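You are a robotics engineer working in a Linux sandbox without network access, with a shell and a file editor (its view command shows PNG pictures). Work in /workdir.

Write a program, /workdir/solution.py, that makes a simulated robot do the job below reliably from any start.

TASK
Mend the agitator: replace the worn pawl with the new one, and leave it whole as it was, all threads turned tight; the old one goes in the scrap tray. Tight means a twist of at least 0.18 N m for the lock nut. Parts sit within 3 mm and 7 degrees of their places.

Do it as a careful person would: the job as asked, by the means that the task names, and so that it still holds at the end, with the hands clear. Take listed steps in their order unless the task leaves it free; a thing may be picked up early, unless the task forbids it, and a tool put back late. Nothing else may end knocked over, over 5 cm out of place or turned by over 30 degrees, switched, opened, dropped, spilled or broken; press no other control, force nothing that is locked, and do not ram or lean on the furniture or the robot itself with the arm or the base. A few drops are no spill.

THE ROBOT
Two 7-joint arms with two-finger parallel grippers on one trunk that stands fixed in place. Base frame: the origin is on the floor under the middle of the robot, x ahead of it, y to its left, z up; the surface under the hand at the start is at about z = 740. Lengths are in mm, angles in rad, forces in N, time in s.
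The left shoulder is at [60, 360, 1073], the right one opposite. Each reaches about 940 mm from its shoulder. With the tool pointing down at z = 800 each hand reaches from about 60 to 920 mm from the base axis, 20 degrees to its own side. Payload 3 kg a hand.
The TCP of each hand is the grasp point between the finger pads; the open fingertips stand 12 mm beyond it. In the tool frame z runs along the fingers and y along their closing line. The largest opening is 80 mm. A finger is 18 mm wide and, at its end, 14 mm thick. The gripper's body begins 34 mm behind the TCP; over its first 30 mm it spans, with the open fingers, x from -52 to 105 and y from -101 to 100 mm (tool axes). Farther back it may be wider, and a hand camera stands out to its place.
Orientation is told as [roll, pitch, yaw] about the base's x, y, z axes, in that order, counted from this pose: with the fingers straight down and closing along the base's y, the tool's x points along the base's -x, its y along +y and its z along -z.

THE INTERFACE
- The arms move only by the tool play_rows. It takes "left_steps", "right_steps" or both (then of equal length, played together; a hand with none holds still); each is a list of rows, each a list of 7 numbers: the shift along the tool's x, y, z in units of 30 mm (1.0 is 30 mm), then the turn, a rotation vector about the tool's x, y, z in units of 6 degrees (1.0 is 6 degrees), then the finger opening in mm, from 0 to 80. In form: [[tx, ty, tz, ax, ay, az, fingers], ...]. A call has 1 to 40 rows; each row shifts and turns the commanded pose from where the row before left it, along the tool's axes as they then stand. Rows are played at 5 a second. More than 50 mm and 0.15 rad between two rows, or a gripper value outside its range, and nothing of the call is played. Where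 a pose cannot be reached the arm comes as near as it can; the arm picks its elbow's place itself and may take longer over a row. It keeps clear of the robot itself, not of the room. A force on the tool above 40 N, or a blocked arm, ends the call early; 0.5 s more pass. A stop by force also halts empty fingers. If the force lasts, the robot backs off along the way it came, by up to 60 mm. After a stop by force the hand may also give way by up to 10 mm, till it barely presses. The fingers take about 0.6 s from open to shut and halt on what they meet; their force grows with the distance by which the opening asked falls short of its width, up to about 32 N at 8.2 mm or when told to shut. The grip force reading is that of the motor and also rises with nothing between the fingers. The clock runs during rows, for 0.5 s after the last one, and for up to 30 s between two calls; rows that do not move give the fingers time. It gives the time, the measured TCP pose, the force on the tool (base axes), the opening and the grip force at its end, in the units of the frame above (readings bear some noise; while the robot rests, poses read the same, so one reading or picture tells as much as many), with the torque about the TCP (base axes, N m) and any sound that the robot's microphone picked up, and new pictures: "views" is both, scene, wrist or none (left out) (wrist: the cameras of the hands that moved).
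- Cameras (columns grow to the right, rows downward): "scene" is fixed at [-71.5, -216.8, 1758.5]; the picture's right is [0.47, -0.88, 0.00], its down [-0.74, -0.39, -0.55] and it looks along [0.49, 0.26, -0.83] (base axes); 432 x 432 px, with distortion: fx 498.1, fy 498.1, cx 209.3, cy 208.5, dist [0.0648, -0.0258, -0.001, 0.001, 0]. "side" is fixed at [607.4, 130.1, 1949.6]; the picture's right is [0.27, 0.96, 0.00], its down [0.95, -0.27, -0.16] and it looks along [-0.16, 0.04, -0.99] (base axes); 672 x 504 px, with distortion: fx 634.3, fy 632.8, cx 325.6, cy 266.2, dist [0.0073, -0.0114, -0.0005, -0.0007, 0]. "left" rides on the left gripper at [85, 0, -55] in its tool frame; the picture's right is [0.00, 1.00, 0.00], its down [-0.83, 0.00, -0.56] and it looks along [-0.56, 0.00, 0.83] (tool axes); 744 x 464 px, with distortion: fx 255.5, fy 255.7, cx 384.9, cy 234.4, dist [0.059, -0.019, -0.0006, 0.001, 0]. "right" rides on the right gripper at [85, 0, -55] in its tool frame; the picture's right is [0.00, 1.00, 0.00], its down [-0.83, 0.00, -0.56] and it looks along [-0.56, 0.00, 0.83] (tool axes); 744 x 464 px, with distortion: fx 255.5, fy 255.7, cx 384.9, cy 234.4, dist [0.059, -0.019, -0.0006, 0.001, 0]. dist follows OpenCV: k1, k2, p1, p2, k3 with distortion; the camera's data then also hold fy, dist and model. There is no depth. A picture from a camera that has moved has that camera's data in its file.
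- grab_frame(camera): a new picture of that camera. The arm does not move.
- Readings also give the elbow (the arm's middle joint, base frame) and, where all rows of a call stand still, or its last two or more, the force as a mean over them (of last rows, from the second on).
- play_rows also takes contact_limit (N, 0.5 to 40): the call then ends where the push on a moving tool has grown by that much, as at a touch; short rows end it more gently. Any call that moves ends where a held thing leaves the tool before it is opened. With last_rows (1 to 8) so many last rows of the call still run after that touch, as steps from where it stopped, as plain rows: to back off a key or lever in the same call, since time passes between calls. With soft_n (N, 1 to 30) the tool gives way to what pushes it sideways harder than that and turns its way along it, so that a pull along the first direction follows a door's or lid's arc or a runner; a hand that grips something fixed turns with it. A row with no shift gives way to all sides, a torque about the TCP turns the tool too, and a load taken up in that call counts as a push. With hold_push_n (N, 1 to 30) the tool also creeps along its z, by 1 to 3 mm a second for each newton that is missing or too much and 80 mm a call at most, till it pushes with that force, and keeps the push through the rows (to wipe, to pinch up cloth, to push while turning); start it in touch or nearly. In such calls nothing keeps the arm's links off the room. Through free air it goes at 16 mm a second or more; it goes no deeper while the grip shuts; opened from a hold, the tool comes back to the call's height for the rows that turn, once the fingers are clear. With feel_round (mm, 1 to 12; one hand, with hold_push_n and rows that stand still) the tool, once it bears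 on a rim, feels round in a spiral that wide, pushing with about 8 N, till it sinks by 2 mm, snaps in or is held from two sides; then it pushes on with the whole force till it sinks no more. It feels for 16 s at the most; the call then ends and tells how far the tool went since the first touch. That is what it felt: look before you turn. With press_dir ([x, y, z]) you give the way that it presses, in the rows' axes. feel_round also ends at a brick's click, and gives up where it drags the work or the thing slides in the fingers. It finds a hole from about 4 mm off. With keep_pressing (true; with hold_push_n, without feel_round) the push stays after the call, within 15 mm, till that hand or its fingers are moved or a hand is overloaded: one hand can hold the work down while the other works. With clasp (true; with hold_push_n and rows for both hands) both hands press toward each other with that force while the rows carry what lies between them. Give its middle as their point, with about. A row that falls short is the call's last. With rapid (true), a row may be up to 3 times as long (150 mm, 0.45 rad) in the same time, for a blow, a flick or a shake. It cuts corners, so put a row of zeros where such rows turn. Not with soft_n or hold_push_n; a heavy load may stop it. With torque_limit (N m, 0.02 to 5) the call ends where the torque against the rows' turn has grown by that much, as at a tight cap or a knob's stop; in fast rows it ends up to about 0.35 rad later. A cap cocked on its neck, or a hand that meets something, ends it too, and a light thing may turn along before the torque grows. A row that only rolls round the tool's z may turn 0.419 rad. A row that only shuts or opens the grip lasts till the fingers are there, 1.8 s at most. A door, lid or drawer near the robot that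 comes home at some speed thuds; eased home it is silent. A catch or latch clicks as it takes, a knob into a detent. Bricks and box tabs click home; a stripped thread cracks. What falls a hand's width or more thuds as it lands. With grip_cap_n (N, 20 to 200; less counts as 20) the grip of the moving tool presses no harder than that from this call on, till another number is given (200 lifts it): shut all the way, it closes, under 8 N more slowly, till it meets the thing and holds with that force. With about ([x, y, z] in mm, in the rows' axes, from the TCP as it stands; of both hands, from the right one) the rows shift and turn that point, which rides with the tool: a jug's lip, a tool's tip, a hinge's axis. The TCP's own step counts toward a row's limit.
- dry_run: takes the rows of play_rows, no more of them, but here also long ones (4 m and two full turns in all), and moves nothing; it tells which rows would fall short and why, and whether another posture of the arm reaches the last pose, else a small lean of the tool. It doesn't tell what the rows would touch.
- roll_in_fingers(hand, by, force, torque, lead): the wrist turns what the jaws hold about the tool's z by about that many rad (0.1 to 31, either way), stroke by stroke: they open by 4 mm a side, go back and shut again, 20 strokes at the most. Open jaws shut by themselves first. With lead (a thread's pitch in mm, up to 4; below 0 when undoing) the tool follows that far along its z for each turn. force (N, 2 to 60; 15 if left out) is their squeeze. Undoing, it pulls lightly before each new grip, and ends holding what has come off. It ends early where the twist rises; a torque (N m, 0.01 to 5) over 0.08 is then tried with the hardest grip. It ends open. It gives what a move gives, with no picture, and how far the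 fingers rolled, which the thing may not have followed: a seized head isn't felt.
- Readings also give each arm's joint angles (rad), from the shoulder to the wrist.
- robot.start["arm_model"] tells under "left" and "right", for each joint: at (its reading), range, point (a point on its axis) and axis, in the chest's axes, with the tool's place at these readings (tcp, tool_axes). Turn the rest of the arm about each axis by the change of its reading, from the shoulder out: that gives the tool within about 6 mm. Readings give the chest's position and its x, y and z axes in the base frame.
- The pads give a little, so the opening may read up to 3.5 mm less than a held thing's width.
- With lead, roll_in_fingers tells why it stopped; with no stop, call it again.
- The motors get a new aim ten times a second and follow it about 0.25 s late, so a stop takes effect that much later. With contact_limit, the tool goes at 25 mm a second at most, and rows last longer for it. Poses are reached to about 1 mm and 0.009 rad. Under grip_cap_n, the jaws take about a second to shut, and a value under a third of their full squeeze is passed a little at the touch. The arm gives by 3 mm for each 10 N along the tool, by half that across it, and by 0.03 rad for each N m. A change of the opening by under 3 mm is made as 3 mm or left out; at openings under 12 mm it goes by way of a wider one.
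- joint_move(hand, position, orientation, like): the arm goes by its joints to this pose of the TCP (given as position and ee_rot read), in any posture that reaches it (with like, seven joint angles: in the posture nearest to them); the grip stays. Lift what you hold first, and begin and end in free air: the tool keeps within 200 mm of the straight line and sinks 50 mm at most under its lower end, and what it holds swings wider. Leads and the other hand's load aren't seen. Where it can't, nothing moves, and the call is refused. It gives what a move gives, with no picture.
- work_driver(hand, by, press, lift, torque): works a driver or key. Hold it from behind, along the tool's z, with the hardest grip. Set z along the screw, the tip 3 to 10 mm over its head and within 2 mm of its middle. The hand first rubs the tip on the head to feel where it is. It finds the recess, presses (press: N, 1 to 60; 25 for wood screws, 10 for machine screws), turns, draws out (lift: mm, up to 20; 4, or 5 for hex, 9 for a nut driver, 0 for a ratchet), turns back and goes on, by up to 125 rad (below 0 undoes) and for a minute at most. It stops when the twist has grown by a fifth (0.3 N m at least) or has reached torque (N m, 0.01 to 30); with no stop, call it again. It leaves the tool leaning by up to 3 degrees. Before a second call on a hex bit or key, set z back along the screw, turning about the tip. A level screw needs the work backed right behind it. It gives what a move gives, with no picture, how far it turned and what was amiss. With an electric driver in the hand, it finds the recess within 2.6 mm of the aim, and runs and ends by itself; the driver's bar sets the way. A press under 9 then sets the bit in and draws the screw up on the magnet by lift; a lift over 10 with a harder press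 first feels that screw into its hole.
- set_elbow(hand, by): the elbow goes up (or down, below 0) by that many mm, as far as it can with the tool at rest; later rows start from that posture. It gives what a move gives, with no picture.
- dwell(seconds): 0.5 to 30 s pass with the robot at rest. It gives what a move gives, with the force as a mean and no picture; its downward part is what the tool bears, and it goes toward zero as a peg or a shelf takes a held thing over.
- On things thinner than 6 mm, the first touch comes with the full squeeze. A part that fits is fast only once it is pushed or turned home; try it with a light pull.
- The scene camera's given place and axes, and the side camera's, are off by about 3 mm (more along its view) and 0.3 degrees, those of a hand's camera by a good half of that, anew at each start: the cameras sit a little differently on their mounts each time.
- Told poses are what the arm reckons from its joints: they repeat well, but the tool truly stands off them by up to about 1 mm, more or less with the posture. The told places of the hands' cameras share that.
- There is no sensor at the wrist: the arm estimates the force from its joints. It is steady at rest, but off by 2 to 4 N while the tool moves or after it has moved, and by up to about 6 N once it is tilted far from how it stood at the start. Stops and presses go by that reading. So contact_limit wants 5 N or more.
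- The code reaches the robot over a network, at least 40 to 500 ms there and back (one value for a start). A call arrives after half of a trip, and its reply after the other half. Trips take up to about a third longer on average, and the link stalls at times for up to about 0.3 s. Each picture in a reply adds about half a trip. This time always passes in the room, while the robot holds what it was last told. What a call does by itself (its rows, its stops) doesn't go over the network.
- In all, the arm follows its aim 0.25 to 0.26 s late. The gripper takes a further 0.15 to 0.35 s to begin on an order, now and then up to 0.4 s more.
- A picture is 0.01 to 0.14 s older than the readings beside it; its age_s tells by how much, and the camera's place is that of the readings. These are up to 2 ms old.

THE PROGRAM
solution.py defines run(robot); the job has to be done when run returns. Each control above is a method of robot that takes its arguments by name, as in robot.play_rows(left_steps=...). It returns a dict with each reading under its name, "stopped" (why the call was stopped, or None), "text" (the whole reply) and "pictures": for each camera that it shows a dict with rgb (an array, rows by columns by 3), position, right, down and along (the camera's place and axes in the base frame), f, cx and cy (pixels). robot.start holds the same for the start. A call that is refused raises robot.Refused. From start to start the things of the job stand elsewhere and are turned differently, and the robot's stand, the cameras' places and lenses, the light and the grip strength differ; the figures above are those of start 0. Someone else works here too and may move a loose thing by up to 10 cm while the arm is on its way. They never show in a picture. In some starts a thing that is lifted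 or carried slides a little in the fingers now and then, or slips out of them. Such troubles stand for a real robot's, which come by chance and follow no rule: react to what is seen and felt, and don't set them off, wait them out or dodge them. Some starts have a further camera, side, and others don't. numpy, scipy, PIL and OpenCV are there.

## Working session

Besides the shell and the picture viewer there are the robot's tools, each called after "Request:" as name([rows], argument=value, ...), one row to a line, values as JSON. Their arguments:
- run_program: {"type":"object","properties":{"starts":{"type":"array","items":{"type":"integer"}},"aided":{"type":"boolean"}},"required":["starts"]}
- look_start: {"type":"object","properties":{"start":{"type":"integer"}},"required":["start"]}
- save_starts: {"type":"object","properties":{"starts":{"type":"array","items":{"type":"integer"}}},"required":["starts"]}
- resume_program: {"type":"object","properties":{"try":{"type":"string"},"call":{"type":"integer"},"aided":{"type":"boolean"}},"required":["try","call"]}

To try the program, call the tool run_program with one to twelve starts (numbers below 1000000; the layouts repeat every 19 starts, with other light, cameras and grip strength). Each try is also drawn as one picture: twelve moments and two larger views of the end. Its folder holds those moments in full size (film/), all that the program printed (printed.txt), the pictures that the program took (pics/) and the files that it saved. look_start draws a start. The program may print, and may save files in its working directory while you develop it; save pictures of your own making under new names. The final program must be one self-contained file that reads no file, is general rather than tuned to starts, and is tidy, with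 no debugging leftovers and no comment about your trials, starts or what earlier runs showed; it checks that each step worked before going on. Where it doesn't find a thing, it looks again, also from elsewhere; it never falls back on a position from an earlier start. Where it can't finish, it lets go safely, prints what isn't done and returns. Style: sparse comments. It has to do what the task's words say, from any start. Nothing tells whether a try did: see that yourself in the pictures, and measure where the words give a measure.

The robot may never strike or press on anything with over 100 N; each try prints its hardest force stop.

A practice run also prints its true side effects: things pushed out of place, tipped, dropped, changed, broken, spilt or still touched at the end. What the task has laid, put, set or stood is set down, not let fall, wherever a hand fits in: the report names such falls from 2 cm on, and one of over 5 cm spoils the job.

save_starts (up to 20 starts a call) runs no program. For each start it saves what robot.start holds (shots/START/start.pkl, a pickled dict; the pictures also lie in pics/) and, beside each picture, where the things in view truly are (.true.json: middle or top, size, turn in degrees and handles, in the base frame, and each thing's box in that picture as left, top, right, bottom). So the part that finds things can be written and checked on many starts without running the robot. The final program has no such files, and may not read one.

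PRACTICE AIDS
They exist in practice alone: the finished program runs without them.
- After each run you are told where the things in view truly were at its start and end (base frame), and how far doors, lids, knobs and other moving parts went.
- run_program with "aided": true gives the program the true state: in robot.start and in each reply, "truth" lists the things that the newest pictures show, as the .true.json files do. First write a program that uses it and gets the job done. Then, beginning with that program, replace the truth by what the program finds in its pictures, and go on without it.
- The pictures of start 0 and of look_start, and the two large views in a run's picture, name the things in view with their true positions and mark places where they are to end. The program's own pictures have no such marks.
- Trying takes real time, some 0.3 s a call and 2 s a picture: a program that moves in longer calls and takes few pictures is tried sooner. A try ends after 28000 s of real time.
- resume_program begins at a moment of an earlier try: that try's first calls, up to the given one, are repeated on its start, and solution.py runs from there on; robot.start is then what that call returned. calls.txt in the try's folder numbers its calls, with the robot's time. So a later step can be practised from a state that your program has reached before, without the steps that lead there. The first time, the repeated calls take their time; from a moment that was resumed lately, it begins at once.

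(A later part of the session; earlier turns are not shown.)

```bash
cd /workdir && cat src/e_arm.py src/f_hands.py
```

```text
class Arm:
    """Moves one hand in the base frame and keeps track of its commanded pose and its load."""

    def __init__(self, robot, side):
        self.robot, self.side, self.sign = robot, side, 1 if side == "left" else -1
        self.chain = Kinematics(robot.start, side)
        self.home = np.array([380.0, 520.0 * self.sign, 1150.0])
        self.opening, self.sounds, self.barred, self.bumped = 80.0, "", [], False
        self.load = self.load_offset = self.load_axes = self.load_width = None
        self.mount, self.table_colour, self.calibrated = CAMERA.copy(), None, False
        self.read(robot.start)
        self.resync()
        self.first_view = self.view()

    def read(self, reply):
        self.reply = reply
        self.position = np.array(reply[f"{self.side}_position"], float)
        self.axes = Rotation.from_euler("xyz", reply[f"{self.side}_ee_rot"]).as_matrix() @ TOOL_DOWN
        self.width = reply[f"{self.side}_gripper_width"]
        self.sounds += "".join(line for line in reply["text"].splitlines() if line.startswith("heard"))
        if self.load and (self.width < 0.5 * self.load_width or "left the tool" in (reply["stopped"] or "")):
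            part, self.load = self.load, None
            part.centre = self.position + self.axes @ self.load_offset
            self.resync()
            raise Dropped(self, part)
        return reply

    def resync(self):
        self.aim, self.aim_axes = self.position.copy(), self.axes.copy()

    def view(self):
        """The picture of the last reply; the open fingers in it tell how the camera is mounted."""
        view = View(self.reply["pictures"][self.side], self.position + self.axes @ self.mount, self.table_colour)
        self.table_colour = view.table_colour
        if not self.calibrated and self.width > 79.5:
            shift, match = fit_outline([view], lambda change: [
                ("dark", self.position + (PAD * [1, side, 1] - change) @ self.axes.T) for side in (1, -1)],
                (2, 2, 2), reach=12, convex=False)
            if match > 0.7:
                self.mount, self.calibrated = CAMERA + shift, True
                view.origin = self.position + self.axes @ self.mount
        half = self.width / 2
        for side in (1, -1):
            pad = np.r_[box((-10, 10), (half - 1, half + 15), (13,)), box((-10, 10), (half - 1, half + 19), (-6,))]
            link = np.r_[box((-11, 11), (half + 6, half + 19), (-5,)), box((-11, 11), (half + 4, half + 45), (-45,))]
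            for points in (pad, link):
                view.hide(self.position + points * [1, side, 1] @ self.axes.T)
        return view

    def look(self):
        self.play([self.still()], views="wrist")
        return self.view()

    @property
    def stride(self):
        """The length of a row in free air; a load is not kept aloft for long."""
        return 48.0 if self.load else 35.0

    def load_points(self):
        return self.load_offset + self.load.points @ self.load_axes.T

    def points(self, position, axes):
        """Points on the hand and its load at a pose."""
        points = hand_points(self.load_width if self.load else max(self.opening, self.width))
        if self.load:
            body = np.concatenate([self.load.points[::2] * [share, share, 1] for share in (1, 0.5, 0)])
            points = np.r_[points, self.load_offset + body @ self.load_axes.T]
        return position + points @ axes.T

    def gap_at_home(self, points):
        """How far the points stay, seen from above, from this arm while it waits."""
        line = np.linspace(self.chain.shoulder, self.home, 5)
        return float(np.linalg.norm((points[:, None] - line)[..., :2], axis=-1).min()) - 130

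    def high_point(self, position, axes):
        """A point high over a position, drawn in toward the shoulder if that is out of reach."""
        for share in np.arange(0, 0.4, 0.04):
            point = at(position + share * (self.chain.shoulder - position), max(HIGH, position[2]))
            if self.chain.solve(point, axes)[1] > 0.12:
                return point
        return at(position, max(HIGH, position[2]))

    def wrist_yaw(self, position, axes):
        """The hand's yaw, counted so that the wrist never has to turn past its end."""
        middle = bearing(position - self.chain.shoulder) - 45 * self.sign
        return middle + wrap(yaw_of(axes) - middle)

    def path(self, start, end, step, spin):
        """Evenly spaced poses along a straight line, without the first."""
        (here, here_axes), (there, there_axes) = start, end
        yaw = self.wrist_yaw(there, there_axes) - self.wrist_yaw(here, here_axes)
        if angle_between(here_axes, there_axes) < 10:
            yaw = wrap(yaw)
        tilt = Rotation.from_matrix(here_axes.T @ turn("z", -yaw) @ there_axes).as_rotvec()
        count = int(np.ceil(max(1.0, norm(there - here) / step, (abs(yaw) + np.degrees(norm(tilt))) / spin)))
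        return [(here + share * (there - here),
                 turn("z", share * yaw) @ here_axes @ Rotation.from_rotvec(share * tilt).as_matrix())
                for share in np.arange(1, count + 1) / count]

    def rows(self, poses):
        rows = []
        for (here, here_axes), (there, there_axes) in zip([(self.aim, self.aim_axes)] + poses, poses):
            twist = Rotation.from_matrix(here_axes.T @ there_axes).as_rotvec(degrees=True)
            rows.append([float(value) for value in (*here_axes.T @ (there - here) / 30, *twist / 6, self.opening)])
        return rows

    def still(self):
        return [0.0] * 6 + [self.opening]

    def play(self, rows, **options):
        return self.read(self.robot.play_rows(**{f"{self.side}_steps": rows}, **options))

    def through(self, corners, step, spin, start=None):
        starts = [start or (self.aim, self.aim_axes)] + corners
        return [pose for here, there in zip(starts, corners) for pose in self.path(here, there, step, spin)]

    def postures(self, corners):
        """The joint angles that the arm is likely to pass through."""
        postures = [np.array(self.reply[f"{self.side}_joint angles"], float)]
        for pose in self.through(corners, 60, 20):
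            posture = self.chain.descend(postures[-1], *pose)
            postures.append(postures[-1] if posture is None else posture)
        return postures

    def can_follow(self, corners):
        poses = self.through(corners, 50, 15)
        poses = [poses[round(i)] for i in np.linspace(0, len(poses) - 1, min(len(poses), 40))]
        return "fall short" not in self.robot.dry_run(**{f"{self.side}_steps": self.rows(poses)})["text"]

    def move(self, position, axes=None, step=35.0, via=(), **options):
        """Go in a straight line, or by way of other poses; True if the move ran to its end."""
        axes = self.aim_axes if axes is None else axes
        rows = self.rows(self.through([*via, (position, axes)], step, 8.2))
        for batch in np.array_split(rows, np.ceil(len(rows) / 40)):
            if self.play(batch.tolist(), **options)["stopped"]:
                self.resync()
                return False
        if norm(self.position - position) > 3 or angle_between(self.axes, axes) > 2:
            self.resync()
            return False
        # The aim is not reported, so its estimate is drawn toward the readings.
        drift = Rotation.from_matrix(axes.T @ self.axes).as_rotvec()
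        self.aim = position + 0.5 * (self.position - position)
        self.aim_axes = axes @ Rotation.from_rotvec(0.5 * drift).as_matrix()
        return True

    def go(self, position, axes=None, step=35.0, via=()):
        """A move through free air, which has to arrive."""
        axes = self.aim_axes if axes is None else axes
        if self.move(position, axes, step, via):
            return
        self.bumped = bool(self.reply["stopped"])
        self.fingers(self.opening)
        if self.bumped or norm(self.position - position) > 40 or not self.move(position, axes, step):
            self.give_up(position, axes)

    def give_up(self, position, axes):
        self.barred.append((position, axes))
        raise Unreachable(f"the {self.side} hand could not get to {np.round(position)}")

    def is_barred(self, position, axes):
        return any(apart(position, point) < 45 and angle_between(axes, pose) < 11 for point, pose in self.barred)

    def settle(self, position, axes):
        """Arrive precisely; the arm ignores steps under a millimetre, so it retries from above."""
        self.go(position, axes, step=12)
        for _ in range(3):
            if apart(self.position, position) <= 0.5 and angle_between(self.axes, axes) < 0.6:
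                return
            self.go(position + 3 * UP, axes)
            self.go(position, axes)

    def lower(self, target, axes, step=3.0):
        """Go down to a touch a little past the target; gives the height left over it."""
        for _ in range(3):
            before = self.position[2]
            arrived = self.move(target - 4 * UP, axes, step=step, contact_limit=6)
            if arrived or self.position[2] < target[2] + 1.5 or before - self.position[2] < 1.0:
                break
        return float(self.position[2] - target[2])

    def swing(self, position, axes, target=None):
        """Go by the joints, into a good posture for the pose or a later target; False if there is no such way."""
        posture = self.chain.leading_to(position if target is None else target, position, axes)
        if posture is None:
            return False
        angles = Rotation.from_matrix(axes @ TOOL_DOWN).as_euler("xyz")
        try:
            self.read(self.robot.joint_move(hand=self.side, position=position.tolist(), orientation=angles.tolist(),
                                            like=posture.tolist()))
        except self.robot.Refused:
            return False
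        self.resync()
        return True

    def fingers(self, opening):
        self.opening = float(opening)
        if opening > 0:
            self.load = None
        self.play([self.still()] * 2)

    def press_down(self, newtons, rows=5, **options):
        self.play([self.still()] * rows, hold_push_n=newtons, press_dir=(self.aim_axes.T @ -UP).tolist(), **options)
        self.resync()
        return self.reply["stopped"] or ""

    def roll(self, **options):
        """Turn the nut stroke by stroke; gives why that stopped."""
        self.load = None
        self.read(self.robot.roll_in_fingers(hand=self.side, **options))
        self.resync()
        self.opening = float(np.clip(self.width, 0, 80))
        return self.reply["stopped"] or ""


@dataclass(eq=False)
class Grip:
    """A way to take a part: by a point on its axis, height over its middle, that lies depth beyond the TCP.

    spare is the opening beyond its width, tip_to the lean in which a toppled part is to be set down.
    """

    arm: Arm
    part: Part
    yaw: float
    lean: float
    height: float
    depth: float
    cost: float = 0.0
    spare: float = 24.0
    overhead: bool = False
    tip_to: float = None

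    @property
    def axes(self):
        return hand_pose(self.yaw, self.lean)

    @property
    def position(self):
        point = self.part.centre + self.height * self.part.axes[:, 2] - self.depth * self.axes[:, 2]
        return at(point, max(point[2], TABLE + 2.5 - (hand_points(80) @ self.axes[2]).min()))

    @property
    def width(self):
        _, width = self.part.neck if self.part.upright else self.part.waist
        return width or float(np.ptp(self.part.body() @ self.axes[:, 1]))

    @property
    def opening(self):
        return min(80.0, self.width + self.spare)

    def clears_palm(self):
        faces, points = ConvexHull(self.part.body()).equations, hand_points(self.opening)
        palm = self.position + points[points[:, 2] < -30] @ self.axes.T
        return (palm @ faces[:, :3].T + faces[:, 3]).max(axis=1).min() > 1

    def lookouts(self):
        """Where the hand looks from: high up, with the camera over the part, and just over it."""
        position = self.position
        hover = position + 135 * UP + (25 + (0.4 if self.lean > 0 else 1.3) * self.lean) * heading(self.yaw)
        near = at(position, max(self.part.top[2] + 32, position[2] + 28))
        if not self.overhead:
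            return [hover, near]
        over = self.part.top - self.axes @ [68.0, 0.0, 50.0]
        over[2] = max(over[2], near[2])
        return [over, near] if self.part.place == "seat" else [hover, over, near]


class Hands:
    """Moving, searching, gripping and setting down, with both arms."""

    def __init__(self, robot, parts):
        self.robot = robot
        self.arms = self.left, self.right = Arm(robot, "left"), Arm(robot, "right")
        self.room = Room(parts)

    def other(self, arm):
        return self.right if arm is self.left else self.left

    def rate(self, arm, positions, axes, points, skip=(), agitator=True):
        """Room round the hand and ease of the arm, each the least over the positions."""
        bodies = np.concatenate([position + points @ axes.T for position in positions])
        room, ease = min(self.room.clearance(bodies, skip, agitator), self.other(arm).gap_at_home(bodies)), np.inf
        for position in positions:
            if room < 2 or ease < 0 or arm.is_barred(position, axes):
                return room, -1.0
            posture, here = arm.chain.solve(position, axes)
            ease = min(ease, here)
            if posture is not None:
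                room = min(room, self.forearm_room(arm, posture))
        return room, ease

    def forearm_room(self, arm, posture):
        return self.room.clearance(arm.chain.forearm(posture)) - FOREARM

    def rate_grip(self, grip):
        return self.rate(grip.arm, [grip.position] + grip.lookouts(), grip.axes, hand_points(grip.opening),
                         [grip.part], grip.part.place != "seat")

    def best_grip(self, grips, least_room=3.0, least_ease=0.08):
        best, best_score = None, -np.inf
        for grip in sorted(grips, key=lambda grip: grip.cost):
            if 2 - grip.cost <= best_score:
                break
            room, ease = self.rate_grip(grip)
            score = min(room / 25, 1) + min(ease / 0.4, 1) - grip.cost
            if room >= least_room and ease >= least_ease and score > best_score and grip.clears_palm():
                best, best_score = grip, score
        return best

    def sidestep(self, arm, position, axes):
        """Poses from a position on; a pawl over its pocket goes on slowly, out to where it is clear of the shaft."""
        beside_shaft = arm.load and not arm.load.round_body and apart(position, self.room.axis) < 45
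        outward = heading(bearing(position - self.room.axis)) if beside_shaft else np.zeros(3)
        return [(position + length * outward, axes) for length in range(0, 34 if beside_shaft else 1, 11)]

    def route(self, arm, goal, axes, turns=(), bend=0.0):
        """Poses along a clear way to the goal, after turns on the spot and bent to one side. A load is carried low."""
        way_out, way_in = self.sidestep(arm, arm.aim, arm.aim_axes), self.sidestep(arm, goal, axes)[::-1]
        start, end = at(way_out[-1][0], 0), at(way_in[0][0], 0)
        corners = [(start, pose) for pose in (arm.aim_axes, *turns)] + [(end, axes)]
        if bend:
            line = arm.path(*corners[-2:], 25, 8)
            middle, pose = line[len(line) // 2]
            corners.insert(-1, (middle + bend * heading(bearing(end - start) + 90), pose))
        poses = corners[:1] + arm.through(corners[1:], 11.9, 4, corners[0])
        points = np.array([arm.points(*pose) for pose in poses])
        least = ndimage.maximum_filter1d((self.room.safe_height(points) - points[..., 2]).max(axis=1), 5)
        straight = np.linspace(arm.aim[2], goal[2], len(poses))
        if arm.load:
            straight[0 if arm.aim[2] > HIGH - 5 else 1:-1] = TABLE
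        index = np.arange(len(poses))
        heights = (np.maximum(least, straight) - 20 * np.abs(index[:, None] - index)).max(axis=1)
        across = thin_out([(at(position, z), pose) for (position, pose), z in zip(poses, heights)], arm.stride)
        # A pose given twice makes a still row, which keeps the arm from cutting that corner.
        return way_out[1:] + across[:1] + across + across[-1:] + way_in

    def hazard(self, arm, route):
        """A measure of how readily the load would bounce off the table on this route; the skirt throws it far."""
        points = [position + axes @ arm.load_offset for position, axes in route]
        bounces = [(point[2] - TABLE + 50) * (2 if apart(point, self.room.axis) < PLATE else 1) for point in points]
        return sum((bounce / max(self.room.to_edge(point), 10)) ** 2 for bounce, point in zip(bounces, points))

    def routes(self, arm, goal, axes):
        """The routes worth trying: the straight one and, before it, the safest ones for a load."""
        if arm.load:
            upright = [hand_pose(yaw_of(arm.axes)), hand_pose(yaw_of(axes))]
            routes = [self.route(arm, goal, axes, turns, bend) for turns in ((), upright) for bend in BENDS]
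            yield from sorted(routes, key=partial(self.hazard, arm))[:8]
        yield self.route(arm, goal, axes)

    def follow(self, arm, route):
        arm.go(*route[-1], arm.stride, via=route[:-1])

    def rise(self, arm):
        if arm.aim[2] < HIGH - 5:
            try:
                self.follow(arm, self.route(arm, arm.high_point(arm.aim, arm.aim_axes), arm.aim_axes))
            except Unreachable:
                if arm.position[2] < SHAFT_TOP:
                    raise

    def go_home(self, arm):
        if norm(arm.position - arm.home) > 20:
            self.rise(arm)
            if not arm.swing(arm.home, hand_pose()):
                arm.move(arm.home, hand_pose())

    def travel(self, arm, goal, axes, onward=()):
        """Go to a pose, in a posture from which the onward positions can be reached too."""
        self.go_home(self.other(arm))
        high, home = (arm.high_point(goal, axes), axes), (arm.home, hand_pose())
        # Each way begins with a list of swings by the joints.
        ways = [[], [(*high, [goal, *onward][-1])], [home, high]]
        if arm.load and apart(arm.aim, self.room.axis) > apart(goal, self.room.axis):
            ways.insert(1, [(arm.high_point(arm.aim, axes), axes, goal)])
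        elif not arm.load and abs(lean_of(axes) - lean_of(arm.axes)) > 25:
            ways.pop(0)
        for swings in ways:
            swung = False
            for pose in swings:
                self.rise(arm)
                swung = arm.swing(*pose)
            leeway = np.inf if swung or swings is ways[-1] else 1.7 if arm.load else 1.3
            route = next((route for route in self.routes(arm, goal, axes)
                          if self.is_safe(arm, route + [(position, axes) for position in onward], leeway)), None)
            if route:
                try:
                    return self.follow(arm, route)
                except Unreachable:
                    if arm.bumped:
                        raise
                    arm.barred.pop()
        arm.give_up(goal, axes)

    def is_safe(self, arm, corners, leeway):
        """Whether the arm passes these poses with its forearm clear and ends within leeway (rad) of a good posture."""
        postures, good = arm.postures(corners), arm.chain.solve(*corners[-1])[0]
        if good is not None and np.abs(postures[-1] - good).max() > leeway:
            return False
        now, *later = (self.forearm_room(arm, posture) for posture in postures)
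        return min(later) > min(now - 2, 0) and arm.can_follow(corners)

    def scan(self, view, arm=None):
        """Follow the things on the table in a picture."""
        view = view.without([self.room.agitator_body()])
        if arm and arm.load:
            view.hide(arm.position + (arm.load_offset + 1.3 * (arm.load_points() - arm.load_offset)) @ arm.axes.T)
        for part in self.room.parts:
            if part.place in ("table", "lost"):
                part.track(view, self.room.standing([part]), 800, 1.0)
        self.room.mark(view)

    def look(self, arm):
        view = arm.look()
        self.scan(view, arm)
        return view

    def look_over(self, point, yaw, height=TABLE + 270):
        """A picture of the table round a point; None if no hand gets there."""
        position, axes = at(point, height), hand_pose(yaw)
        if self.room.clearance(position + hand_points(80) @ axes.T) < 20:
            position = at(point, HIGH)
        eases = {arm: self.rate(arm, [position], axes, hand_points(80))[1] for arm in self.arms}
        arm = max(eases, key=eases.get)
        if eases[arm] < 0.1:
            return None
        with suppress(Unreachable):
            arm.opening = 80.0
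            self.travel(arm, position, axes)
            return self.look(arm)

    def search(self, part):
        """Look for a lost part from one place after another; True once it is seen."""
        axis = self.room.axis
        last = axis + [0, -200, 0] if part.centre is None else part.centre
        stands = [(axis + [x, y, 0], yaw) for x, y, yaw in SEARCH_STANDS]
        stands.sort(key=lambda stand: apart(stand[0], last))
        views = []
        for point, yaw in [(last, yaw) for yaw in (0, -90, 90)] + stands:
            views.append(self.look_over(point, yaw))
            if part.place != "lost":
                return True
        for arm in self.arms:
            self.go_home(arm)
        scene = View(self.robot.grab_frame(camera="scene")["pictures"]["scene"])
        for least_shown, skirt in ((1.0, False), (0.5, False), (0.5, True)):
            agitator = self.room.agitator_body(skirt)
            for view in filter(None, views + [scene]):
                part.track(view.without([agitator]), self.room.standing([part]), 1600, least_shown)
                if part.place != "lost":
                    return True
        return False

    def approach(self, grip):
        """Come down over a part, looking; gives the views, or None if the part is elsewhere."""
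        arm, planned, views = grip.arm, grip.part.centre, []
        arm.opening = grip.opening
        first, *onward = grip.lookouts()
        self.travel(arm, first, grip.axes, onward + [grip.position])
        for number in range(len(onward) + 1):
            if number:
                arm.go(grip.lookouts()[number], grip.axes)
            views.append(self.look(arm))
            if apart(grip.part.centre, planned) > 20 or self.rate_grip(grip)[0] < 1:
                return None
        if grip.part.tumbled and grip.part.paint == "white":
            return [view.without([self.room.agitator_body(skirt=True)]) for view in views]
        return views[-2:]

    def close_on(self, grip):
        """Go down from the last lookout and take the part; False if the fingers don't find it."""
        arm, part = grip.arm, grip.part
        slack = 7 if part.tumbled else 3
        arm.settle(grip.position + 8 * UP, grip.axes)
        if not arm.move(grip.position, grip.axes, step=3, contact_limit=6):
            arm.move(grip.position, grip.axes, step=3, contact_limit=6)
        if arm.position[2] < grip.position[2] + slack:
            arm.fingers(0)
            if abs(arm.width + 0.8 - grip.width) < slack:
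                self.hold(arm, part)
                return True
            arm.fingers(grip.opening)
        arm.go(grip.lookouts()[-1], grip.axes, step=15)
        return False

    def hold(self, arm, part):
        arm.load, arm.load_width, part.place, part.misses = part, arm.width, "hand", []
        arm.load_offset = arm.axes.T @ (part.centre - arm.position) * [1, 0, 1]
        arm.load_axes = arm.aim_axes.T @ part.axes

    def standing_pose(self, arm, spot, axes, level=TABLE):
        """Where the TCP is when the load stands on a spot."""
        return at(spot - axes @ arm.load_offset, level - arm.points(np.zeros(3), axes)[:, 2].min())

    def can_stand(self, arm, spot, axes, level=TABLE, skip=(), least_room=15.0, least_ease=0.25):
        position = self.standing_pose(arm, spot, axes, level)
        points = np.r_[hand_points(min(80, arm.load_width + 24)), arm.load_points()]
        room, ease = self.rate(arm, [position, position + 135 * UP], axes, points, skip)
        return room >= least_room and ease >= least_ease

    def places(self, arm, poses, near, suits):
        """Spots and hand poses for standing the load: easy ones that suit it first."""
        spots, part = self.room.free_spots(arm.load, near), copy.copy(arm.load)
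        for least_ease, choice, reach, choosy in ((0.5, 3, 25, True), (0.35, 5, 60, True), (0.2, 12, 150, True),
                                                  (0.2, 5, 60, False), (0.1, 12, 150, False)):
            for spot in spots[:reach]:
                for axes in poses[:choice]:
                    part.lay(spot, axes @ arm.load_axes)
                    if self.can_stand(arm, spot, axes, least_ease=least_ease) and (not choosy or suits(part)):
                        yield spot, axes

    def put_on_table(self, arm, yaw, lean, near, suits=lambda part: True):
        """Stand the load on a free spot, with the hand's yaw as near to the given one as may be."""
        poses = [hand_pose(yaw + slack, lean) for slack in sorted(range(-150, 181, 30), key=abs)]
        for _ in range(6):
            spot, axes = next(self.places(arm, poses, near, suits), (None, None))
            if spot is None:
                break
            with suppress(Unreachable):
                target = self.standing_pose(arm, spot, axes)
                self.travel(arm, target + 40 * UP, axes, [target])
                self.look(arm)
                if self.can_stand(arm, spot, axes, least_room=8, least_ease=0):
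                    return self.set_down(arm, spot, axes)
        raise Failed(f"there is no free place for the {arm.load.name}")

    def set_down(self, arm, spot, axes, level=TABLE):
        part = arm.load
        arm.lower(self.standing_pose(arm, spot, axes, level), axes, step=4)
        part.lay(arm.position + arm.axes @ arm.load_offset, arm.axes @ arm.load_axes, level)
        part.doubt, part.examined = (20.0, False) if part.tumbled else (2.0, part.examined)
        arm.fingers(min(80, arm.load_width + (24 if level == TABLE else 10)))
        arm.move(at(arm.aim, max(part.top[2] + 32, arm.aim[2] + 28)), step=15)
```

```bash
cd /workdir && sed -n 1,330p src/g_job.py
```

```text
@dataclass
class Seat:
    """Where a part sat, and the hand that took it from there."""

    centre: np.ndarray
    yaw: float
    arm: Arm
    axes: np.ndarray


class Job(Hands):
    """The repair, step by step."""

    def __init__(self, robot):
        pawl = np.r_[box((-6, 5.6), (-11, 11), (-6.5, 8.5)), box((-4.7, 4.3), (-9.7, 9.7), (-8.5,))]
        tray = np.r_[box((-60, 60), (-39, 39), (-14, 14)), box((-54, 54), (-45, 45), (-14, 14))]
        self.cap = Part("cap", "blue", rings((28.6, 30.3), (27.8, -30.3)), 211.3,
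                        perch=2, neck=(13.5, 58), waist=(0, 57))
        self.nut = Part("lock nut", "black", rings((15.2, 8), (15.2, -2), (7, -8)), 197,
                        perch=8, neck=(6, 30), waist=(3, 30))
        self.auger = Part("auger", "white", rings((25, 46), (28, 40), (53, -8), (55, -32), (42, -46)), 143,
                          neck=(40, 56), waist=(38, 56), tilts=(120, 41, 180))
        self.retainer = Part("retainer", "black", rings((11, 10), (28, -5), (28, -10)), 137,
                             neck=(8.8, 22), waist=(-7.5, 56), tilts=(140, 180))
        self.worn = Part("worn pawl", "brown", pawl, 118.5)
        self.new = Part("new pawl", "orange", pawl, 118.5)
        self.tray = Part("scrap tray", "red", tray, tilts=())
        self.new.place = self.tray.place = "lost"
        self.stack = [self.cap, self.nut, self.auger, self.retainer]
        super().__init__(robot, self.stack + [self.worn, self.new, self.tray])

    def steps(self):
        yield "find the agitator, the new pawl and the tray", self.survey
        for part in self.stack:
            yield f"take off the {part.name}", lambda part=part: self.take_off(part)
        yield "find the worn pawl", self.find_worn
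        yield "put the worn pawl in the scrap tray", self.scrap_worn
        yield "fit the new pawl", self.fit_new
        for part in reversed(self.stack):
            yield f"refit the {part.name}", lambda part=part: self.put_back(part)

    def carry_out(self, step):
        """Do a step, and take it up again with empty hands after a slip, a bad fit or a blocked way."""
        trouble = None
        for _ in range(8):
            try:
                if trouble:
                    print(f"Trying again: {trouble}.")
                    self.recover(trouble)
                return step()
            except (Dropped, Misplaced, Unreachable) as latest:
                trouble = latest
        raise trouble

    def recover(self, trouble):
        """Get clear of a part that has slipped and find where it came to rest; set down one that is held."""
        if isinstance(trouble, Dropped):
            arm, part = trouble.arm, trouble.part
            part.lose()
            arm.fingers(min(80, arm.load_width + 10))
            arm.move(arm.aim + 40 * UP, step=8)
            self.locate(part)
        for arm in self.arms:
            self.unload(arm)

    def unload(self, arm):
        if arm.load:
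            arm.move(arm.aim + 20 * UP, step=4)
            self.put_on_table(arm, yaw_of(arm.axes), lean_of(arm.axes), arm.position)

    # Looking

    def first_views(self):
        pictures = self.robot.start["pictures"]
        yield from (arm.first_view for arm in self.arms)
        yield from (View(pictures[name]) for name in ("scene", "side") if name in pictures)
        for x, y in ((600, 250), (450, 100), (650, 50), (450, 400)):
            self.left.swing(np.array([x, y, HIGH + 80]), hand_pose())
            yield self.left.look()

    def survey(self):
        arm, cap = self.left, self.cap
        level = cap.level - cap.half_height
        self.go_home(self.right)
        for view in self.first_views():
            for _ in range(3):
                found = cap.sightings(view, level)
                if not found or cap.centre is not None and apart(found[0].centre, cap.centre) < 10:
                    break
                cap.centre = found[0].centre
                if not arm.swing(at(cap.centre, HIGH), hand_pose()):
                    arm.move(at(cap.centre, HIGH), hand_pose())
                view = arm.look()
            if found:
                break
            cap.centre = None
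        else:
            raise Failed("the agitator could not be found")
        cap.centre, views = found[0].centre, []
        for yaw in (95, 5, -85, -175):
            arm.move(at(cap.centre, cap.top[2] + 50), hand_pose(bearing(cap.centre - arm.chain.shoulder) + yaw))
            views.append(arm.look())
        if not self.measure(cap, views):
            raise Failed("the cap could not be measured")
        self.set_axis(cap)
        for each in [self.left.first_view, self.right.first_view, view] + views:
            self.scan(each)
        for part in (self.new, self.tray):
            self.find(part)

    def set_axis(self, part):
        self.room.axis = at(part.centre, TABLE)
        for other in self.stack:
            if other.place == "seat" and other != part:
                other.centre = at(part.centre, other.level)

    def marks(self, part, shift=(0.0, 0.0, 0.0), twist=0.0, tilt=(0.0, 0.0)):
        """The outlines by which a part is measured: pairs of paint and points."""
        centre = part.centre + shift
        if part.place != "seat":
            if part == self.auger and part.upright:
                return [("dark", centre + rings((4.8, 46)))]
            return [(part.paint, part.body(shift, twist, tilt))]
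        if part in (self.cap, self.nut):
            return [("blue" if part == self.cap else "dark", part.body(shift, twist, tilt))]
        if part == self.new:
            return [("orange", part.body(shift, twist).clip([-np.inf, -np.inf, TABLE + 115], np.inf))]
        base = centre - (part.level - TABLE) * UP
        if part == self.auger:
            return [("light", base + rings((108.7, 12), count=64))]
        carrier = rings((37.6, 115), (37.6, 100), count=48)
        if part == self.retainer:
            return [("dark", base + carrier)]
        base = base - PAWL_CIRCLE * heading(part.yaw + twist)
        pawl = box((PAWL_CIRCLE - 6, PAWL_CIRCLE + 5.6), (-11, 11), (115, 127))
        return [("dark", base + carrier)] + [("orange", base + pawl @ turn("z", part.yaw + twist + yaw).T)
                                             for yaw in (90, 180, 270)]

    def measure(self, part, views, lift=1.0):
        """Fit a part's place to close views; lift is the doubt about its height. Gives the match, 0 if it is poor."""
        if part == self.auger and part.tumbled:
            return part.fit_patches(views)
        if part.place == "table":
            views = [view.without(self.room.in_front(part, view.origin)) for view in views]
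        cocked = part == self.cap and part.place == "seat" and part.misses
        shift = best_shift(views[:1], self.marks(part), 24 if cocked else 12)
        tilt = 7 if cocked or part.tumbled and self.room.on_plate(part) else 0.01
        change, match = fit_outline(views, lambda change: self.marks(part, shift + change[:3], change[3], change[4:]),
                                    (3, 3, lift, 8 if part.has_yaw else 0.01, tilt, tilt))
        if match < 0.45:
            return 0.0
        shift += change[:3] + part.neck[0] * (turn("xy", change[4:]) @ UP - UP)
        part.centre, part.yaw, part.doubt = part.centre + shift, part.yaw + change[3], 1.0
        return match

    def find(self, part):
        """Get hold of a lost part's place: on the table, in the tray or back on its seat."""
        if part.place != "lost" or self.search(part):
            return
        if not part.tumbled:
            part.lose()
            self.find(part)
        elif part == self.worn and self.in_tray(self.look_over(self.tray.centre, 0)):
            part.place = "tray"
        elif part == self.auger and self.hangs_on_shaft(part):
            part.examined = True
        elif part.seat and not part.ruled_out(part.seat.centre):
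            self.note_seated(part, part.perch)
        elif part.second_looks:
            part.misses, part.second_looks = [], part.second_looks - 1
            self.find(part)
        else:
            raise Failed(f"the {part.name} could not be found")

    def hangs_on_shaft(self, auger):
        """Whether the auger has caught, cocked, on the shaft's end; the hole in its top tells which way."""
        poses = [auger.posed(self.room.axis + 28 * heading(yaw) + 189 * UP, yaw, turn("y", 41))
                 for yaw in range(0, 360, 2)]
        circles = np.array([[pose.centre + rings((radius, 46)) @ pose.axes.T for pose in poses] for radius in (2, 11)])
        best, clearest = None, 0.8
        for view in filter(None, (self.look_over(self.room.axis, yaw, HIGH) for yaw in (0, -90, 90, 180))):
            hole, rim = view.sample("dark", view.project(circles))
            contrast = hole.mean(axis=1) - rim.max(axis=1)
            if contrast.max() > clearest:
                best, clearest = poses[contrast.argmax()], contrast.max()
        if best is not None:
            auger.adopt(best)
        return best is not None

    def note_seated(self, part, height=0.0):
        part.place, part.tumbled = "seat", False
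        part.centre, part.yaw, part.rest = part.seat.centre + height * UP, part.seat.yaw, part.rests[0]

    def miss(self, part):
        """Note that a part isn't where or how it was thought to be."""
        part.misses.append(part.centre)
        if part.place == "table" or part.seat and part.ruled_out(part.centre):
            part.lose(tumbled=len(part.misses) > 1 or part.place == "seat")

    def unsure(self, part):
        if part.place == "table":
            return not part.examined and (part.tumbled or part == self.new)
        return part.place == "lost"

    def locate(self, part):
        """Make sure of where a part is and how it lies."""
        for attempt in range(12):
            self.find(part)
            if not self.unsure(part):
                return
            with suppress(Unreachable):
                self.examine(part, wrap(70 * attempt, 240))
        raise Failed(f"the {part.name} could not be made out")

    def viewing_grip(self, part, liked_yaw):
        """A grip that stays short of the part however it lies, for the sake of its lookouts."""
        clear = max(np.ptp(part.points @ rest[2]) for rest in part.rests) + 4 - part.half_height
        for depth in clear + np.array([0, 40, 90]):
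            grip = self.best_grip(
                Grip(arm, part, liked_yaw + yaw, lean, 0, depth, abs(lean) / 40 + abs(yaw) / 400,
                     spare=80, overhead=True)
                for arm in self.arms for yaw in range(-180, 180, 20) for lean in (0, -20, 20, -33))
            if grip:
                return grip

    def examine(self, part, liked_yaw):
        """Find out from close by which way up a part lies and where it faces."""
        grip = self.viewing_grip(part, liked_yaw)
        if grip is None:
            part.misses.append(part.centre)
            return self.miss(part)
        views = self.approach(grip)
        if views is None:
            return
        trials, on_plate = [part], self.room.on_plate(part)
        if part.tumbled:
            near = ([seen for seen in part.sightings(view) if apart(seen.centre, part.centre) < 25] for view in views)
            trials = next(filter(None, near), part.guesses() if on_plate else [])
        best, best_match = None, 0.3
        for trial in trials:
            match = self.measure(trial, views, 4 if part.tumbled else 1) + part.likeness(trial)
            lift = trial.centre[2] - trial.half_height - TABLE
            match -= (lift - np.clip(lift, 0, 8 if self.room.on_plate(trial) else 0)) ** 2 / 80
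            if match > best_match:
                best, best_match = trial, match
        if best is None:
            # Against the skirt, which is as white, the auger has no outline.
            if part == self.auger and on_plate:
                self.nudge(part)
            return self.miss(part)
        part.adopt(best)
        part.examined = True
        if part == self.new and not part.lying:
            self.find_teeth(views[0])
        if part == self.cap and not part.lying:
            part.rest = part.rests[-1 if self.shows_socket(views[0]) else 0]
        if part.examined and part.upright and not self.room.on_plate(part):
            part.tumbled = False

    def find_teeth(self, view):
        """Turn the new pawl toward its teeth, which ripple one long edge; their phase tells which way is up."""
        pawl, along = self.new, np.linspace(-9.5, 9.5, 39)
        self.measure(pawl, [view], 0.01)
        wave = np.hanning(43)[2:-2] * np.exp(2j * np.pi * along / 4.4)
        edge = box((4.4, 5.0, 5.6), along, (8.5,))
        ripples = []
        for yaw in (pawl.yaw, pawl.yaw + 180):
            pixels = view.project(pawl.centre + edge @ turn("z", yaw).T)
            lines = np.array([view.sample(paint, pixels) for paint in ("orange", "light")]).reshape(6, -1)
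            ripples.append((lines - lines.mean(axis=1, keepdims=True)) @ wave)
        front, back = np.abs(ripples).sum(axis=1)
        pawl.examined = max(front, back) > 2 * min(front, back)
        pawl.yaw = wrap(pawl.yaw + 180 * (back > front))
        phase = np.angle(ripples[int(back > front)].sum(), deg=True)
        pawl.rest = pawl.rests[-1 if pawl.tumbled and abs(wrap(phase + 80)) < 90 else 0]

    def shows_socket(self, view):
        """Whether the cap turns its underside up, which has a small ring in its middle."""
        steps = np.linspace(-6, 6, 13)
        middles = self.cap.top + box(steps, steps, (-20,))[:, None]
        inside, ring, outside = view.sample("light", view.project([middles + rings((r, 0)) for r in (4, 6, 8)]))
        return np.median(2 * ring - inside - outside, axis=1).max() > 0.2

    def in_tray(self, view):
        """Whether a picture shows something lying in the tray."""
        outlines = view.blobs("red") if view else []
        if not outlines:
            return False
        inside = cv2.fillConvexPoly(np.zeros_like(view.hidden), max(outlines, key=cv2.contourArea).astype(np.int32), 1)
        odd = cv2.erode(inside, np.ones((9, 9), np.uint8)) & (view.paints["red"] < 0.45) & (view.hidden == 0)
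        return cv2.erode(odd, np.ones((3, 3), np.uint8)).sum() > 8

    # Taking

    def round_grips(self, part):
        """Grips for the stack's parts; the one that took a part off puts it back turned as it was."""
        lean, depth, liked = (43, 3.7, 90) if part == self.retainer else (0, 0, 0)
        liked = yaw_of(part.seat.axes) + part.yaw - part.seat.yaw if part.seat else liked
        other = 1.6 if part.seat and part != self.nut else 0
        sights = [(False, 0)] if lean else [(True, 0)] if part.place == "seat" else [(True, 0), (False, 0.8)]
        return [Grip(self.left, part, wrap(liked + yaw), lean, part.neck[0], depth,
                     abs(yaw) / 400 + other * (yaw != 0) + cost, overhead=overhead)
                for yaw in range(-180, 180, 15) for overhead, cost in sights]

    def pocket_grip(self, arm, pawl, cost=0.0):
        """The grip that fits beside the shaft: by the pawl's ends, leaning over its teeth."""
        return Grip(arm, pawl, wrap(pawl.yaw + 180), -35, 9.9, 4.4, cost, spare=16)

    def plain_grips(self, part, arms):
        """Grips from above, for moving a part as it lies."""
        height, depth = (part.neck[0], 0) if part.upright else (part.waist[0], 6 * part.round_body)
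        period = 90 if not part.round_body else 180 if part.lying else 15
        yaws = [(wrap(part.yaw + yaw), abs(wrap(yaw, period))) for yaw in range(0, 360, 15)]
        return [Grip(arm, part, yaw, lean, height, depth, abs(lean) / 50 + abs(yaw) / 600 + skew / 10)
                for arm in arms for yaw, skew in yaws if skew <= 30 for lean in (0, -20, 20, -33, 33, 45)]

    def righting_grips(self, part):
        """Grips from the side of a toppled part's top, from which the hand can tip it up."""
        if part.upright or part == self.worn:
            return []
        yaws = (0, -15, 15) if part.lying else range(0, 360, 30 if part.round_body else 90)
        tip = 45 if part == self.retainer and not part.lying else part.tilt
        return [Grip(arm, part, wrap(part.yaw + yaw + 180 * (lean < 0)), lean, part.waist[0], 10,
                     cost + part.lying * abs(yaw) / 20, tip_to=np.clip(lean - np.sign(lean) * tip, -33, 50))
                for arm in self.arms for yaw in yaws
                for lean, cost in ((50, 0), (-33, 0), (43, 0.2), (-25, 0.2), (35, 0.4))]

    def inspect(self, grip):
```

```bash
cd /workdir && sed -n 330,640p src/g_job.py
```

```text
    def inspect(self, grip):
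        """Come down over a part and fit the grip to it; False if the grip has to be planned anew."""
        part, before, yaw, opening = grip.part, grip.part.centre, grip.part.yaw, grip.opening
        views = self.approach(grip)
        if views is None or self.unsure(part):
            return False
        lift = 3 if part.place == "seat" and part.seat else 1
        if not (self.measure(part, views, lift)
                or part.examined and (part.tumbled or self.measure(part, views[:1], 0.1))):
            self.miss(part)
            return False
        if part.place == "seat" and part == self.auger and apart(part.centre, before) < 3:
            part.centre = before
        elif part.place == "seat" and part in self.stack and not part.seat:
            self.set_axis(part)
        error = wrap(part.yaw - yaw, 90) if part.has_yaw else 0.0
        grip.yaw += error
        return abs(error) < 20 and abs(opening - grip.opening) < 4 and self.rate_grip(grip)[0] > -1

    def take(self, part, grips):
        """Get a part into one of the wanted grips, standing it up or moving it first if need be."""
        for _ in range(16):
            self.locate(part)
            seated = part.place == "seat"
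            if seated:
                grip = wanted = self.best_grip(grips(part))
            else:
                wanted = self.best_grip(grips(part), 8, 0.15) if not part.tumbled or part == self.worn else None
                grip = (wanted or self.best_grip(self.righting_grips(part))
                        or self.best_grip(self.plain_grips(part, self.arms)))
            if grip is None:
                if seated or not (self.make_room(part) or self.nudge(part)):
                    break
                continue
            try:
                if not self.inspect(grip):
                    continue
                if not self.close_on(grip):
                    self.miss(part)
                    continue
            except Unreachable:
                continue
            if seated:
                self.lift_off(grip)
            if wanted:
                return grip
            self.relocate(grip, grips)
        raise Failed(f"the {part.name} could not be gripped")

    def make_room(self, part):
        """Stand a neighbour that hems the part in elsewhere; False if there is none to move."""
        grips = partial(self.plain_grips, arms=self.arms)
        for other in self.stack:
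            gap = apart(other.centre, part.centre) - other.radius - part.radius
            if other != part and other.place == "table" and gap < 45 and self.best_grip(grips(other)):
                grip = self.take(other, grips)
                self.put_on_table(grip.arm, grip.yaw, grip.lean, 3 * other.centre - 2 * part.centre)
                return True
        return False

    def nudge(self, part):
        """Push a part toward free space, toppling it if it stands on its head; False if there is no room."""
        low = max(-28, TABLE + 15 - part.top[2])
        stroke, opening, sides = [(-part.radius - 22, low), (15, low)], 0.0, (0, 180)
        if part == self.auger and part.tilt > 179:
            # With its rim between the fingers, a pad drags it up and over.
            stroke, opening, sides = [(-36, 0), (-24, -4), (-2, 15), (42, 25)], 40.0, (90, -90)
        ways = []
        for yaw in range(-180, 180, 30):
            pushed = part.posed(part.centre + 75 * heading(yaw), yaw, part.rest)
            space = min(self.room.clearance(pushed.body(), [part]), self.room.to_edge(pushed.centre) - 100, 80)
            path = [part.top + along * heading(yaw) + up * UP for along, up in stroke]
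            for arm, side, lean in product(self.arms, sides, (0, -15, 15)):
                axes = hand_pose(yaw + side, lean)
                room, ease = self.rate(arm, [path[0], path[-1]], axes, hand_points(opening), [part])
                if room > 10 and ease > 0.1 and space > -20:
                    ways.append((space + 60 * min(ease, 0.5) - abs(lean), arm, path, axes))
        if not ways:
            return False
        _, arm, (start, *via, end), axes = max(ways, key=lambda way: way[0])
        with suppress(Unreachable):
            arm.opening = opening
            self.travel(arm, start + 70 * UP, axes, [start, end])
            arm.go(start, step=8)
            arm.move(end, step=4, via=[(point, axes) for point in via], contact_limit=10)
            arm.move(arm.aim + 70 * UP, step=15)
        part.lose()
        return True

    def relocate(self, grip, grips):
        """Stand the held part, tipped up if the grip is for that, where it can be taken as wanted."""
        part, yaw, near = grip.part, grip.yaw, grip.part.centre
        if part.upright or part == self.worn:
            near = self.room.axis + [-20, 230 if part in self.stack else -230, 0]
            yaw += yaw_of(part.seat.axes) + 180 - part.yaw if part == self.new else 0
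        self.put_on_table(grip.arm, yaw, grip.lean if grip.tip_to is None else grip.tip_to, near,
                          lambda laid: self.best_grip(self.righting_grips(laid) or grips(laid), 12, 0.2))

    def lift_off(self, grip):
        """Draw the gripped part slowly off its seat."""
        arm, part = grip.arm, grip.part
        part.seat = part.seat or Seat(part.centre, part.yaw, arm, grip.axes)
        if part == self.nut:
            self.unscrew(arm)
        start = arm.aim
        arm.go(start + 20 * UP, step=2)
        if part in self.stack:
            arm.go(at(start, max(start[2] + 30, SHAFT_TOP + 20 - (arm.load_points() @ arm.axes[2]).min())), step=8)

    def unscrew(self, arm):
        depth = arm.load_offset[2]
        for stroke in range(7):
            if "come off" in arm.roll(by=-20, force=30, lead=-1.25, **({} if stroke else {"torque": 1.0})):
                break
        else:
            self.note_seated(self.nut)
            arm.fingers(55)
            raise Misplaced("the lock nut does not come off")
        arm.fingers(0)
        self.nut.centre, arm.aim_axes = arm.position + depth * arm.axes[:, 2], arm.axes
        if abs(arm.width - arm.load_width) > 3:
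            raise Dropped(arm, self.nut)
        self.hold(arm, self.nut)

    def take_off(self, part):
        if part.place != "table" or self.room.on_plate(part):
            grip = self.take(part, self.round_grips)
            self.put_on_table(grip.arm, grip.yaw, grip.lean, self.room.axis + [-40, 200, 0],
                              lambda laid: self.best_grip(self.round_grips(laid), 12, 0.2))

    # The pawls

    def find_worn(self):
        arm, axis = self.left, self.room.axis
        for yaw in (0, -45, 45):
            with suppress(Unreachable):
                self.travel(arm, at(axis + 60 * heading(yaw), TABLE + 250), hand_pose(yaw))
            view = self.look(arm)
            pixels = view.project(axis + rings((PAWL_CIRCLE, 127), count=360))
            orange, brown = (ndimage.uniform_filter1d(view.sample(paint, pixels), 45, mode="wrap")
                             for paint in ("orange", "brown"))
            sound = np.array([np.roll(orange, -quarter) for quarter in (90, 180, 270)])
            pocket = int(np.argmax(sound.sum(axis=0) - orange))
            if np.median(sound[:, pocket]) > max(0.5, 2 * orange[pocket]) and brown[pocket] > 0.2:
                self.worn.yaw = float(pocket)
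                self.worn.centre = at(axis + PAWL_CIRCLE * heading(pocket), self.worn.level)
                return
        raise Failed("no worn pawl is to be seen in the carrier")

    def scrap_worn(self):
        pawl = self.worn
        arms = [arm for arm in self.arms if arm.chain.solve(self.tray.top + 100 * UP, hand_pose(0, -20))[1] > 0.1]

        def grips(part):
            if part.place == "seat":
                return [self.pocket_grip(arm, part, 0 if arm in arms else 0.7) for arm in self.arms]
            return self.plain_grips(part, arms or self.arms)

        for _ in range(3):
            self.locate(pawl)
            if pawl.place == "tray":
                return
            grip = self.take(pawl, grips)
            if self.lay_in_tray(grip.arm):
                return
            arms = [self.other(grip.arm)]
            self.relocate(grip, grips)
        raise Failed("the scrap tray could not be reached")

    def tray_pose(self, arm):
        yaws = sorted(range(-180, 180, 20), key=lambda yaw: abs(wrap(yaw - self.tray.yaw - 90, 180)) + 0.4 * abs(yaw))
        leans = sorted((0, -20, 20), key=lambda lean: abs(lean - lean_of(arm.axes)))
        for least_ease, lean, yaw in product((0.3, 0.1), leans, yaws):
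            if self.can_stand(arm, self.tray.centre, hand_pose(yaw, lean), TRAY_FLOOR, [self.tray], 10, least_ease):
                return hand_pose(yaw, lean)
        return None

    def lay_in_tray(self, arm):
        """Set the worn pawl down in the tray; False if this arm can't."""
        for _ in range(6):
            axes, spot = self.tray_pose(arm), self.tray.centre
            if axes is None:
                break
            target = self.standing_pose(arm, spot, axes, TRAY_FLOOR)
            with suppress(Unreachable):
                self.travel(arm, target + 42 * UP, axes, [target, target + 130 * UP])
                view = self.look(arm)
                floor = view.project(at(spot, TRAY_FLOOR) + rings((28, 0)))
                if np.sum(view.shows(floor) & (view.sample("red", floor) < 0.4)) > 0.35 * view.shows(floor).sum():
                    arm.go(target + 130 * UP)
                    self.look(arm)
                    continue
                self.set_down(arm, spot, axes, TRAY_FLOOR)
                self.worn.place = "tray"
                arm.move(target + 110 * UP)
                if not self.in_tray(self.look(arm)):
                    self.worn.lose()
                    raise Misplaced("the worn pawl is not in the tray")
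                return True
        return False

    def fit_new(self):
        seat = self.new.seat = self.worn.seat
        grip = self.take(self.new, lambda pawl: [self.pocket_grip(seat.arm, pawl)])
        self.insert(grip.arm, 18, 1.5)
        self.let_go(grip)

    # Building up

    def insert(self, arm, height, slack):
        """Lower the load from a height onto its seat, feeling for the way in where it sticks.

        slack is how early a touch may come, since a part can slide down in the fingers.
        """
        part, axes = arm.load, arm.load.seat.axes
        target = part.seat.centre - axes @ arm.load_offset
        depth = target[2] + part.perch
        self.travel(arm, target + (height + 6) * UP, axes, [target])
        for _ in range(3):
            arm.settle(target + height * UP, axes)
            for _ in range(3):
                gap = arm.lower(at(arm.aim, depth), axes)
                if gap < slack:
                    return
                held = "two sides" in arm.press_down(10, feel_round=4)
                left = arm.position[2] - depth
                if left < slack + 5 * held:
                    return
                if left > gap - 1.5:
                    break
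            arm.go(at(arm.aim, target[2] + height + 6), step=5)
        raise Misplaced(f"the {part.name} does not go into its place")

    def press_cap(self, arm):
        """Push the cap home; True once it has snapped."""
        touch = arm.position
        for newtons in (22, 30):
            if "snap" not in arm.sounds:
                arm.press_down(newtons, rows=10)
        if "snap" not in arm.sounds:
            arm.move(arm.aim + 8 * UP, step=3)
            arm.move(at(arm.aim, touch[2] - 16), step=1.5, contact_limit=36)
        return "snap" in arm.sounds

    def screw_on(self, arm):
        """Turn the nut down; True once it is tight."""
        return any("twist" in arm.roll(by=25, force=20, lead=1.25, torque=0.3) for _ in range(7))

    def put_back(self, part):
        grip = self.take(part, self.round_grips)
        height = SHAFT_TOP + 14 - (part.level - part.half_height)
        if part == self.cap:
            grip.arm.sounds = ""
            self.insert(grip.arm, height, 2.5)
            self.let_go(grip, fast=self.press_cap(grip.arm))
        elif part == self.nut:
            self.insert(grip.arm, height, 6)
            self.let_go(grip, fast=self.screw_on(grip.arm))
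        else:
            self.insert(grip.arm, height, 10)
            self.let_go(grip)

    def let_go(self, grip, fast=True):
        """Release a fitted part, draw back and see that it sits."""
        arm, part = grip.arm, grip.part
        arm.fingers(grip.opening)
        self.note_seated(part)
        grip.yaw, views = yaw_of(arm.axes), []
        for position in grip.lookouts()[::-1]:
            arm.move(position, grip.axes, step=15)
            views.insert(0, self.look(arm))
        # These two show no outline here; the depth they reached has told that they are down.
        if part in (self.auger, self.retainer):
            return
        if not (self.measure(part, views, 3) and fast and part.centre[2] < part.seat.centre[2] + 2.2):
            raise Misplaced(f"the {part.name} does not sit fast in its place")

    def withdraw(self):
        """Stand whatever is held on the table and take both hands away."""
        for arm in self.arms:
            with suppress(Failed):
                self.unload(arm)
            if arm.load:
                with suppress(Dropped):
                    arm.lower(at(arm.aim, TABLE + 15), arm.aim_axes, step=5)
            arm.fingers(min(80, arm.width + 12))
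        for arm in self.arms:
            self.go_home(arm)


def run(robot):
    job = Job(robot)
    steps = list(job.steps())
    try:
        while steps:
            job.carry_out(steps[0][1])
            steps.pop(0)
    except Exception as reason:
        print(f"Stopped: {reason}.")
        print("Not done: " + "; ".join(name for name, _ in steps) + ".")
    else:
        print("The agitator is mended.")
    try:
        job.withdraw()
    except (Failed, robot.Refused) as reason:
        print(f"The hands are not clear: {reason}.")
```

```bash
cd /workdir && ls runs/049_start304 && ls runs/049_start304/pics | head -70 | tr '\n' ' ' && sed -n 40,110p runs/049_start304/calls.txt | cut -c1-120; cat mont.py
```

```text
calls.txt
film
film.png
pics
printed.txt
solution.py
000_left.json 000_left.png 000_right.json 000_right.png 000_scene.json 000_scene.png 000_side.json 000_side.png 003_left.json 003_left.png 006_left.json 006_left.png 009_left.json 009_left.png 011_left.json 011_left.png 014_left.json 014_left.png 018_left.json 018_left.png 020_left.json 020_left.png 031_left.json 031_left.png 039_left.json 039_left.png 041_left.json 041_left.png 060_left.json 060_left.png 069_left.json 069_left.png 071_left.json 071_left.png 082_left.json 082_left.png 091_left.json 091_left.png 093_left.json 093_left.png 108_left.json 108_left.png 117_left.json 117_left.png 124_right.json 124_right.png 126_right.json 126_right.png 138_right.json 138_right.png 143_right.json 143_right.png 149_left.json 149_left.png 151_left.json 151_left.png 153_left.json 153_left.png 160_right.json 160_right.png 162_right.json 162_right.png 179_right.json 179_right.png 181_right.json 181_right.png 187_left.json 187_left.png 190_left.json 190_left.png 40 247.9 s roll_in_fingers
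41 249.0 s play_rows
42 251.7 s play_rows
43 252.8 s play_rows
44 255.2 s dry_run
45 262.9 s play_rows
46 263.9 s play_rows
47 267.1 s play_rows
48 268.6 s play_rows
49 269.9 s play_rows
50 273.2 s play_rows
51 277.4 s joint_move
52 277.7 s dry_run
53 279.8 s play_rows
54 280.7 s play_rows
55 282.2 s play_rows
56 283.1 s play_rows
57 284.6 s play_rows
58 285.5 s play_rows
59 286.4 s play_rows
60 287.8 s play_rows
61 290.0 s play_rows
62 292.8 s play_rows
63 296.5 s play_rows
64 298.1 s dry_run
65 302.4 s play_rows
66 303.3 s play_rows
67 306.6 s play_rows
68 308.1 s play_rows
69 309.5 s play_rows
70 312.4 s play_rows
71 315.7 s joint_move
72 315.9 s dry_run
73 317.9 s play_rows
74 318.8 s play_rows
75 320.5 s play_rows
76 321.4 s play_rows
77 322.7 s play_rows
78 323.6 s play_rows
79 324.5 s play_rows
80 325.4 s play_rows
81 326.4 s play_rows
82 327.3 s play_rows
83 328.2 s play_rows
84 329.5 s play_rows
85 331.2 s play_rows
86 334.0 s play_rows
87 336.9 s play_rows
88 338.9 s dry_run
89 342.6 s play_rows
90 343.6 s play_rows
91 346.8 s play_rows
92 348.6 s play_rows
93 349.9 s play_rows
94 353.2 s play_rows
95 355.3 s joint_move
96 355.5 s dry_run
97 357.7 s play_rows
98 358.6 s play_rows
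99 360.9 s play_rows
100 363.3 s joint_move
101 368.8 s joint_move
102 369.0 s dry_run
103 371.5 s play_rows
104 372.4 s play_rows
105 374.1 s play_rows
106 375.0 s play_rows
107 376.4 s play_rows
108 377.3 s play_rows
109 378.2 s play_rows
110 379.1 s play_rows
import sys,cv2,numpy as np
def mont(files,out,cols,scale=1.0,crop=None):
    ims=[]
    for f in files:
        im=cv2.imread(f) if isinstance(f,str) else f
        if crop: im=im[crop[1]:crop[3],crop[0]:crop[2]]
        if scale!=1: im=cv2.resize(im,None,fx=scale,fy=scale,interpolation=cv2.INTER_CUBIC if scale>1 else cv2.INTER_AREA)
        ims.append(im)
    h=max(i.shape[0] for i in ims);w=max(i.shape[1] for i in ims)
    rows=(len(ims)+cols-1)//cols
    M=np.zeros((rows*h,cols*w,3),np.uint8)
    for k,i in enumerate(ims): M[k//cols*h:k//cols*h+i.shape[0],k%cols*w:k%cols*w+i.shape[1]]=i
    cv2.imwrite(out,M)
```

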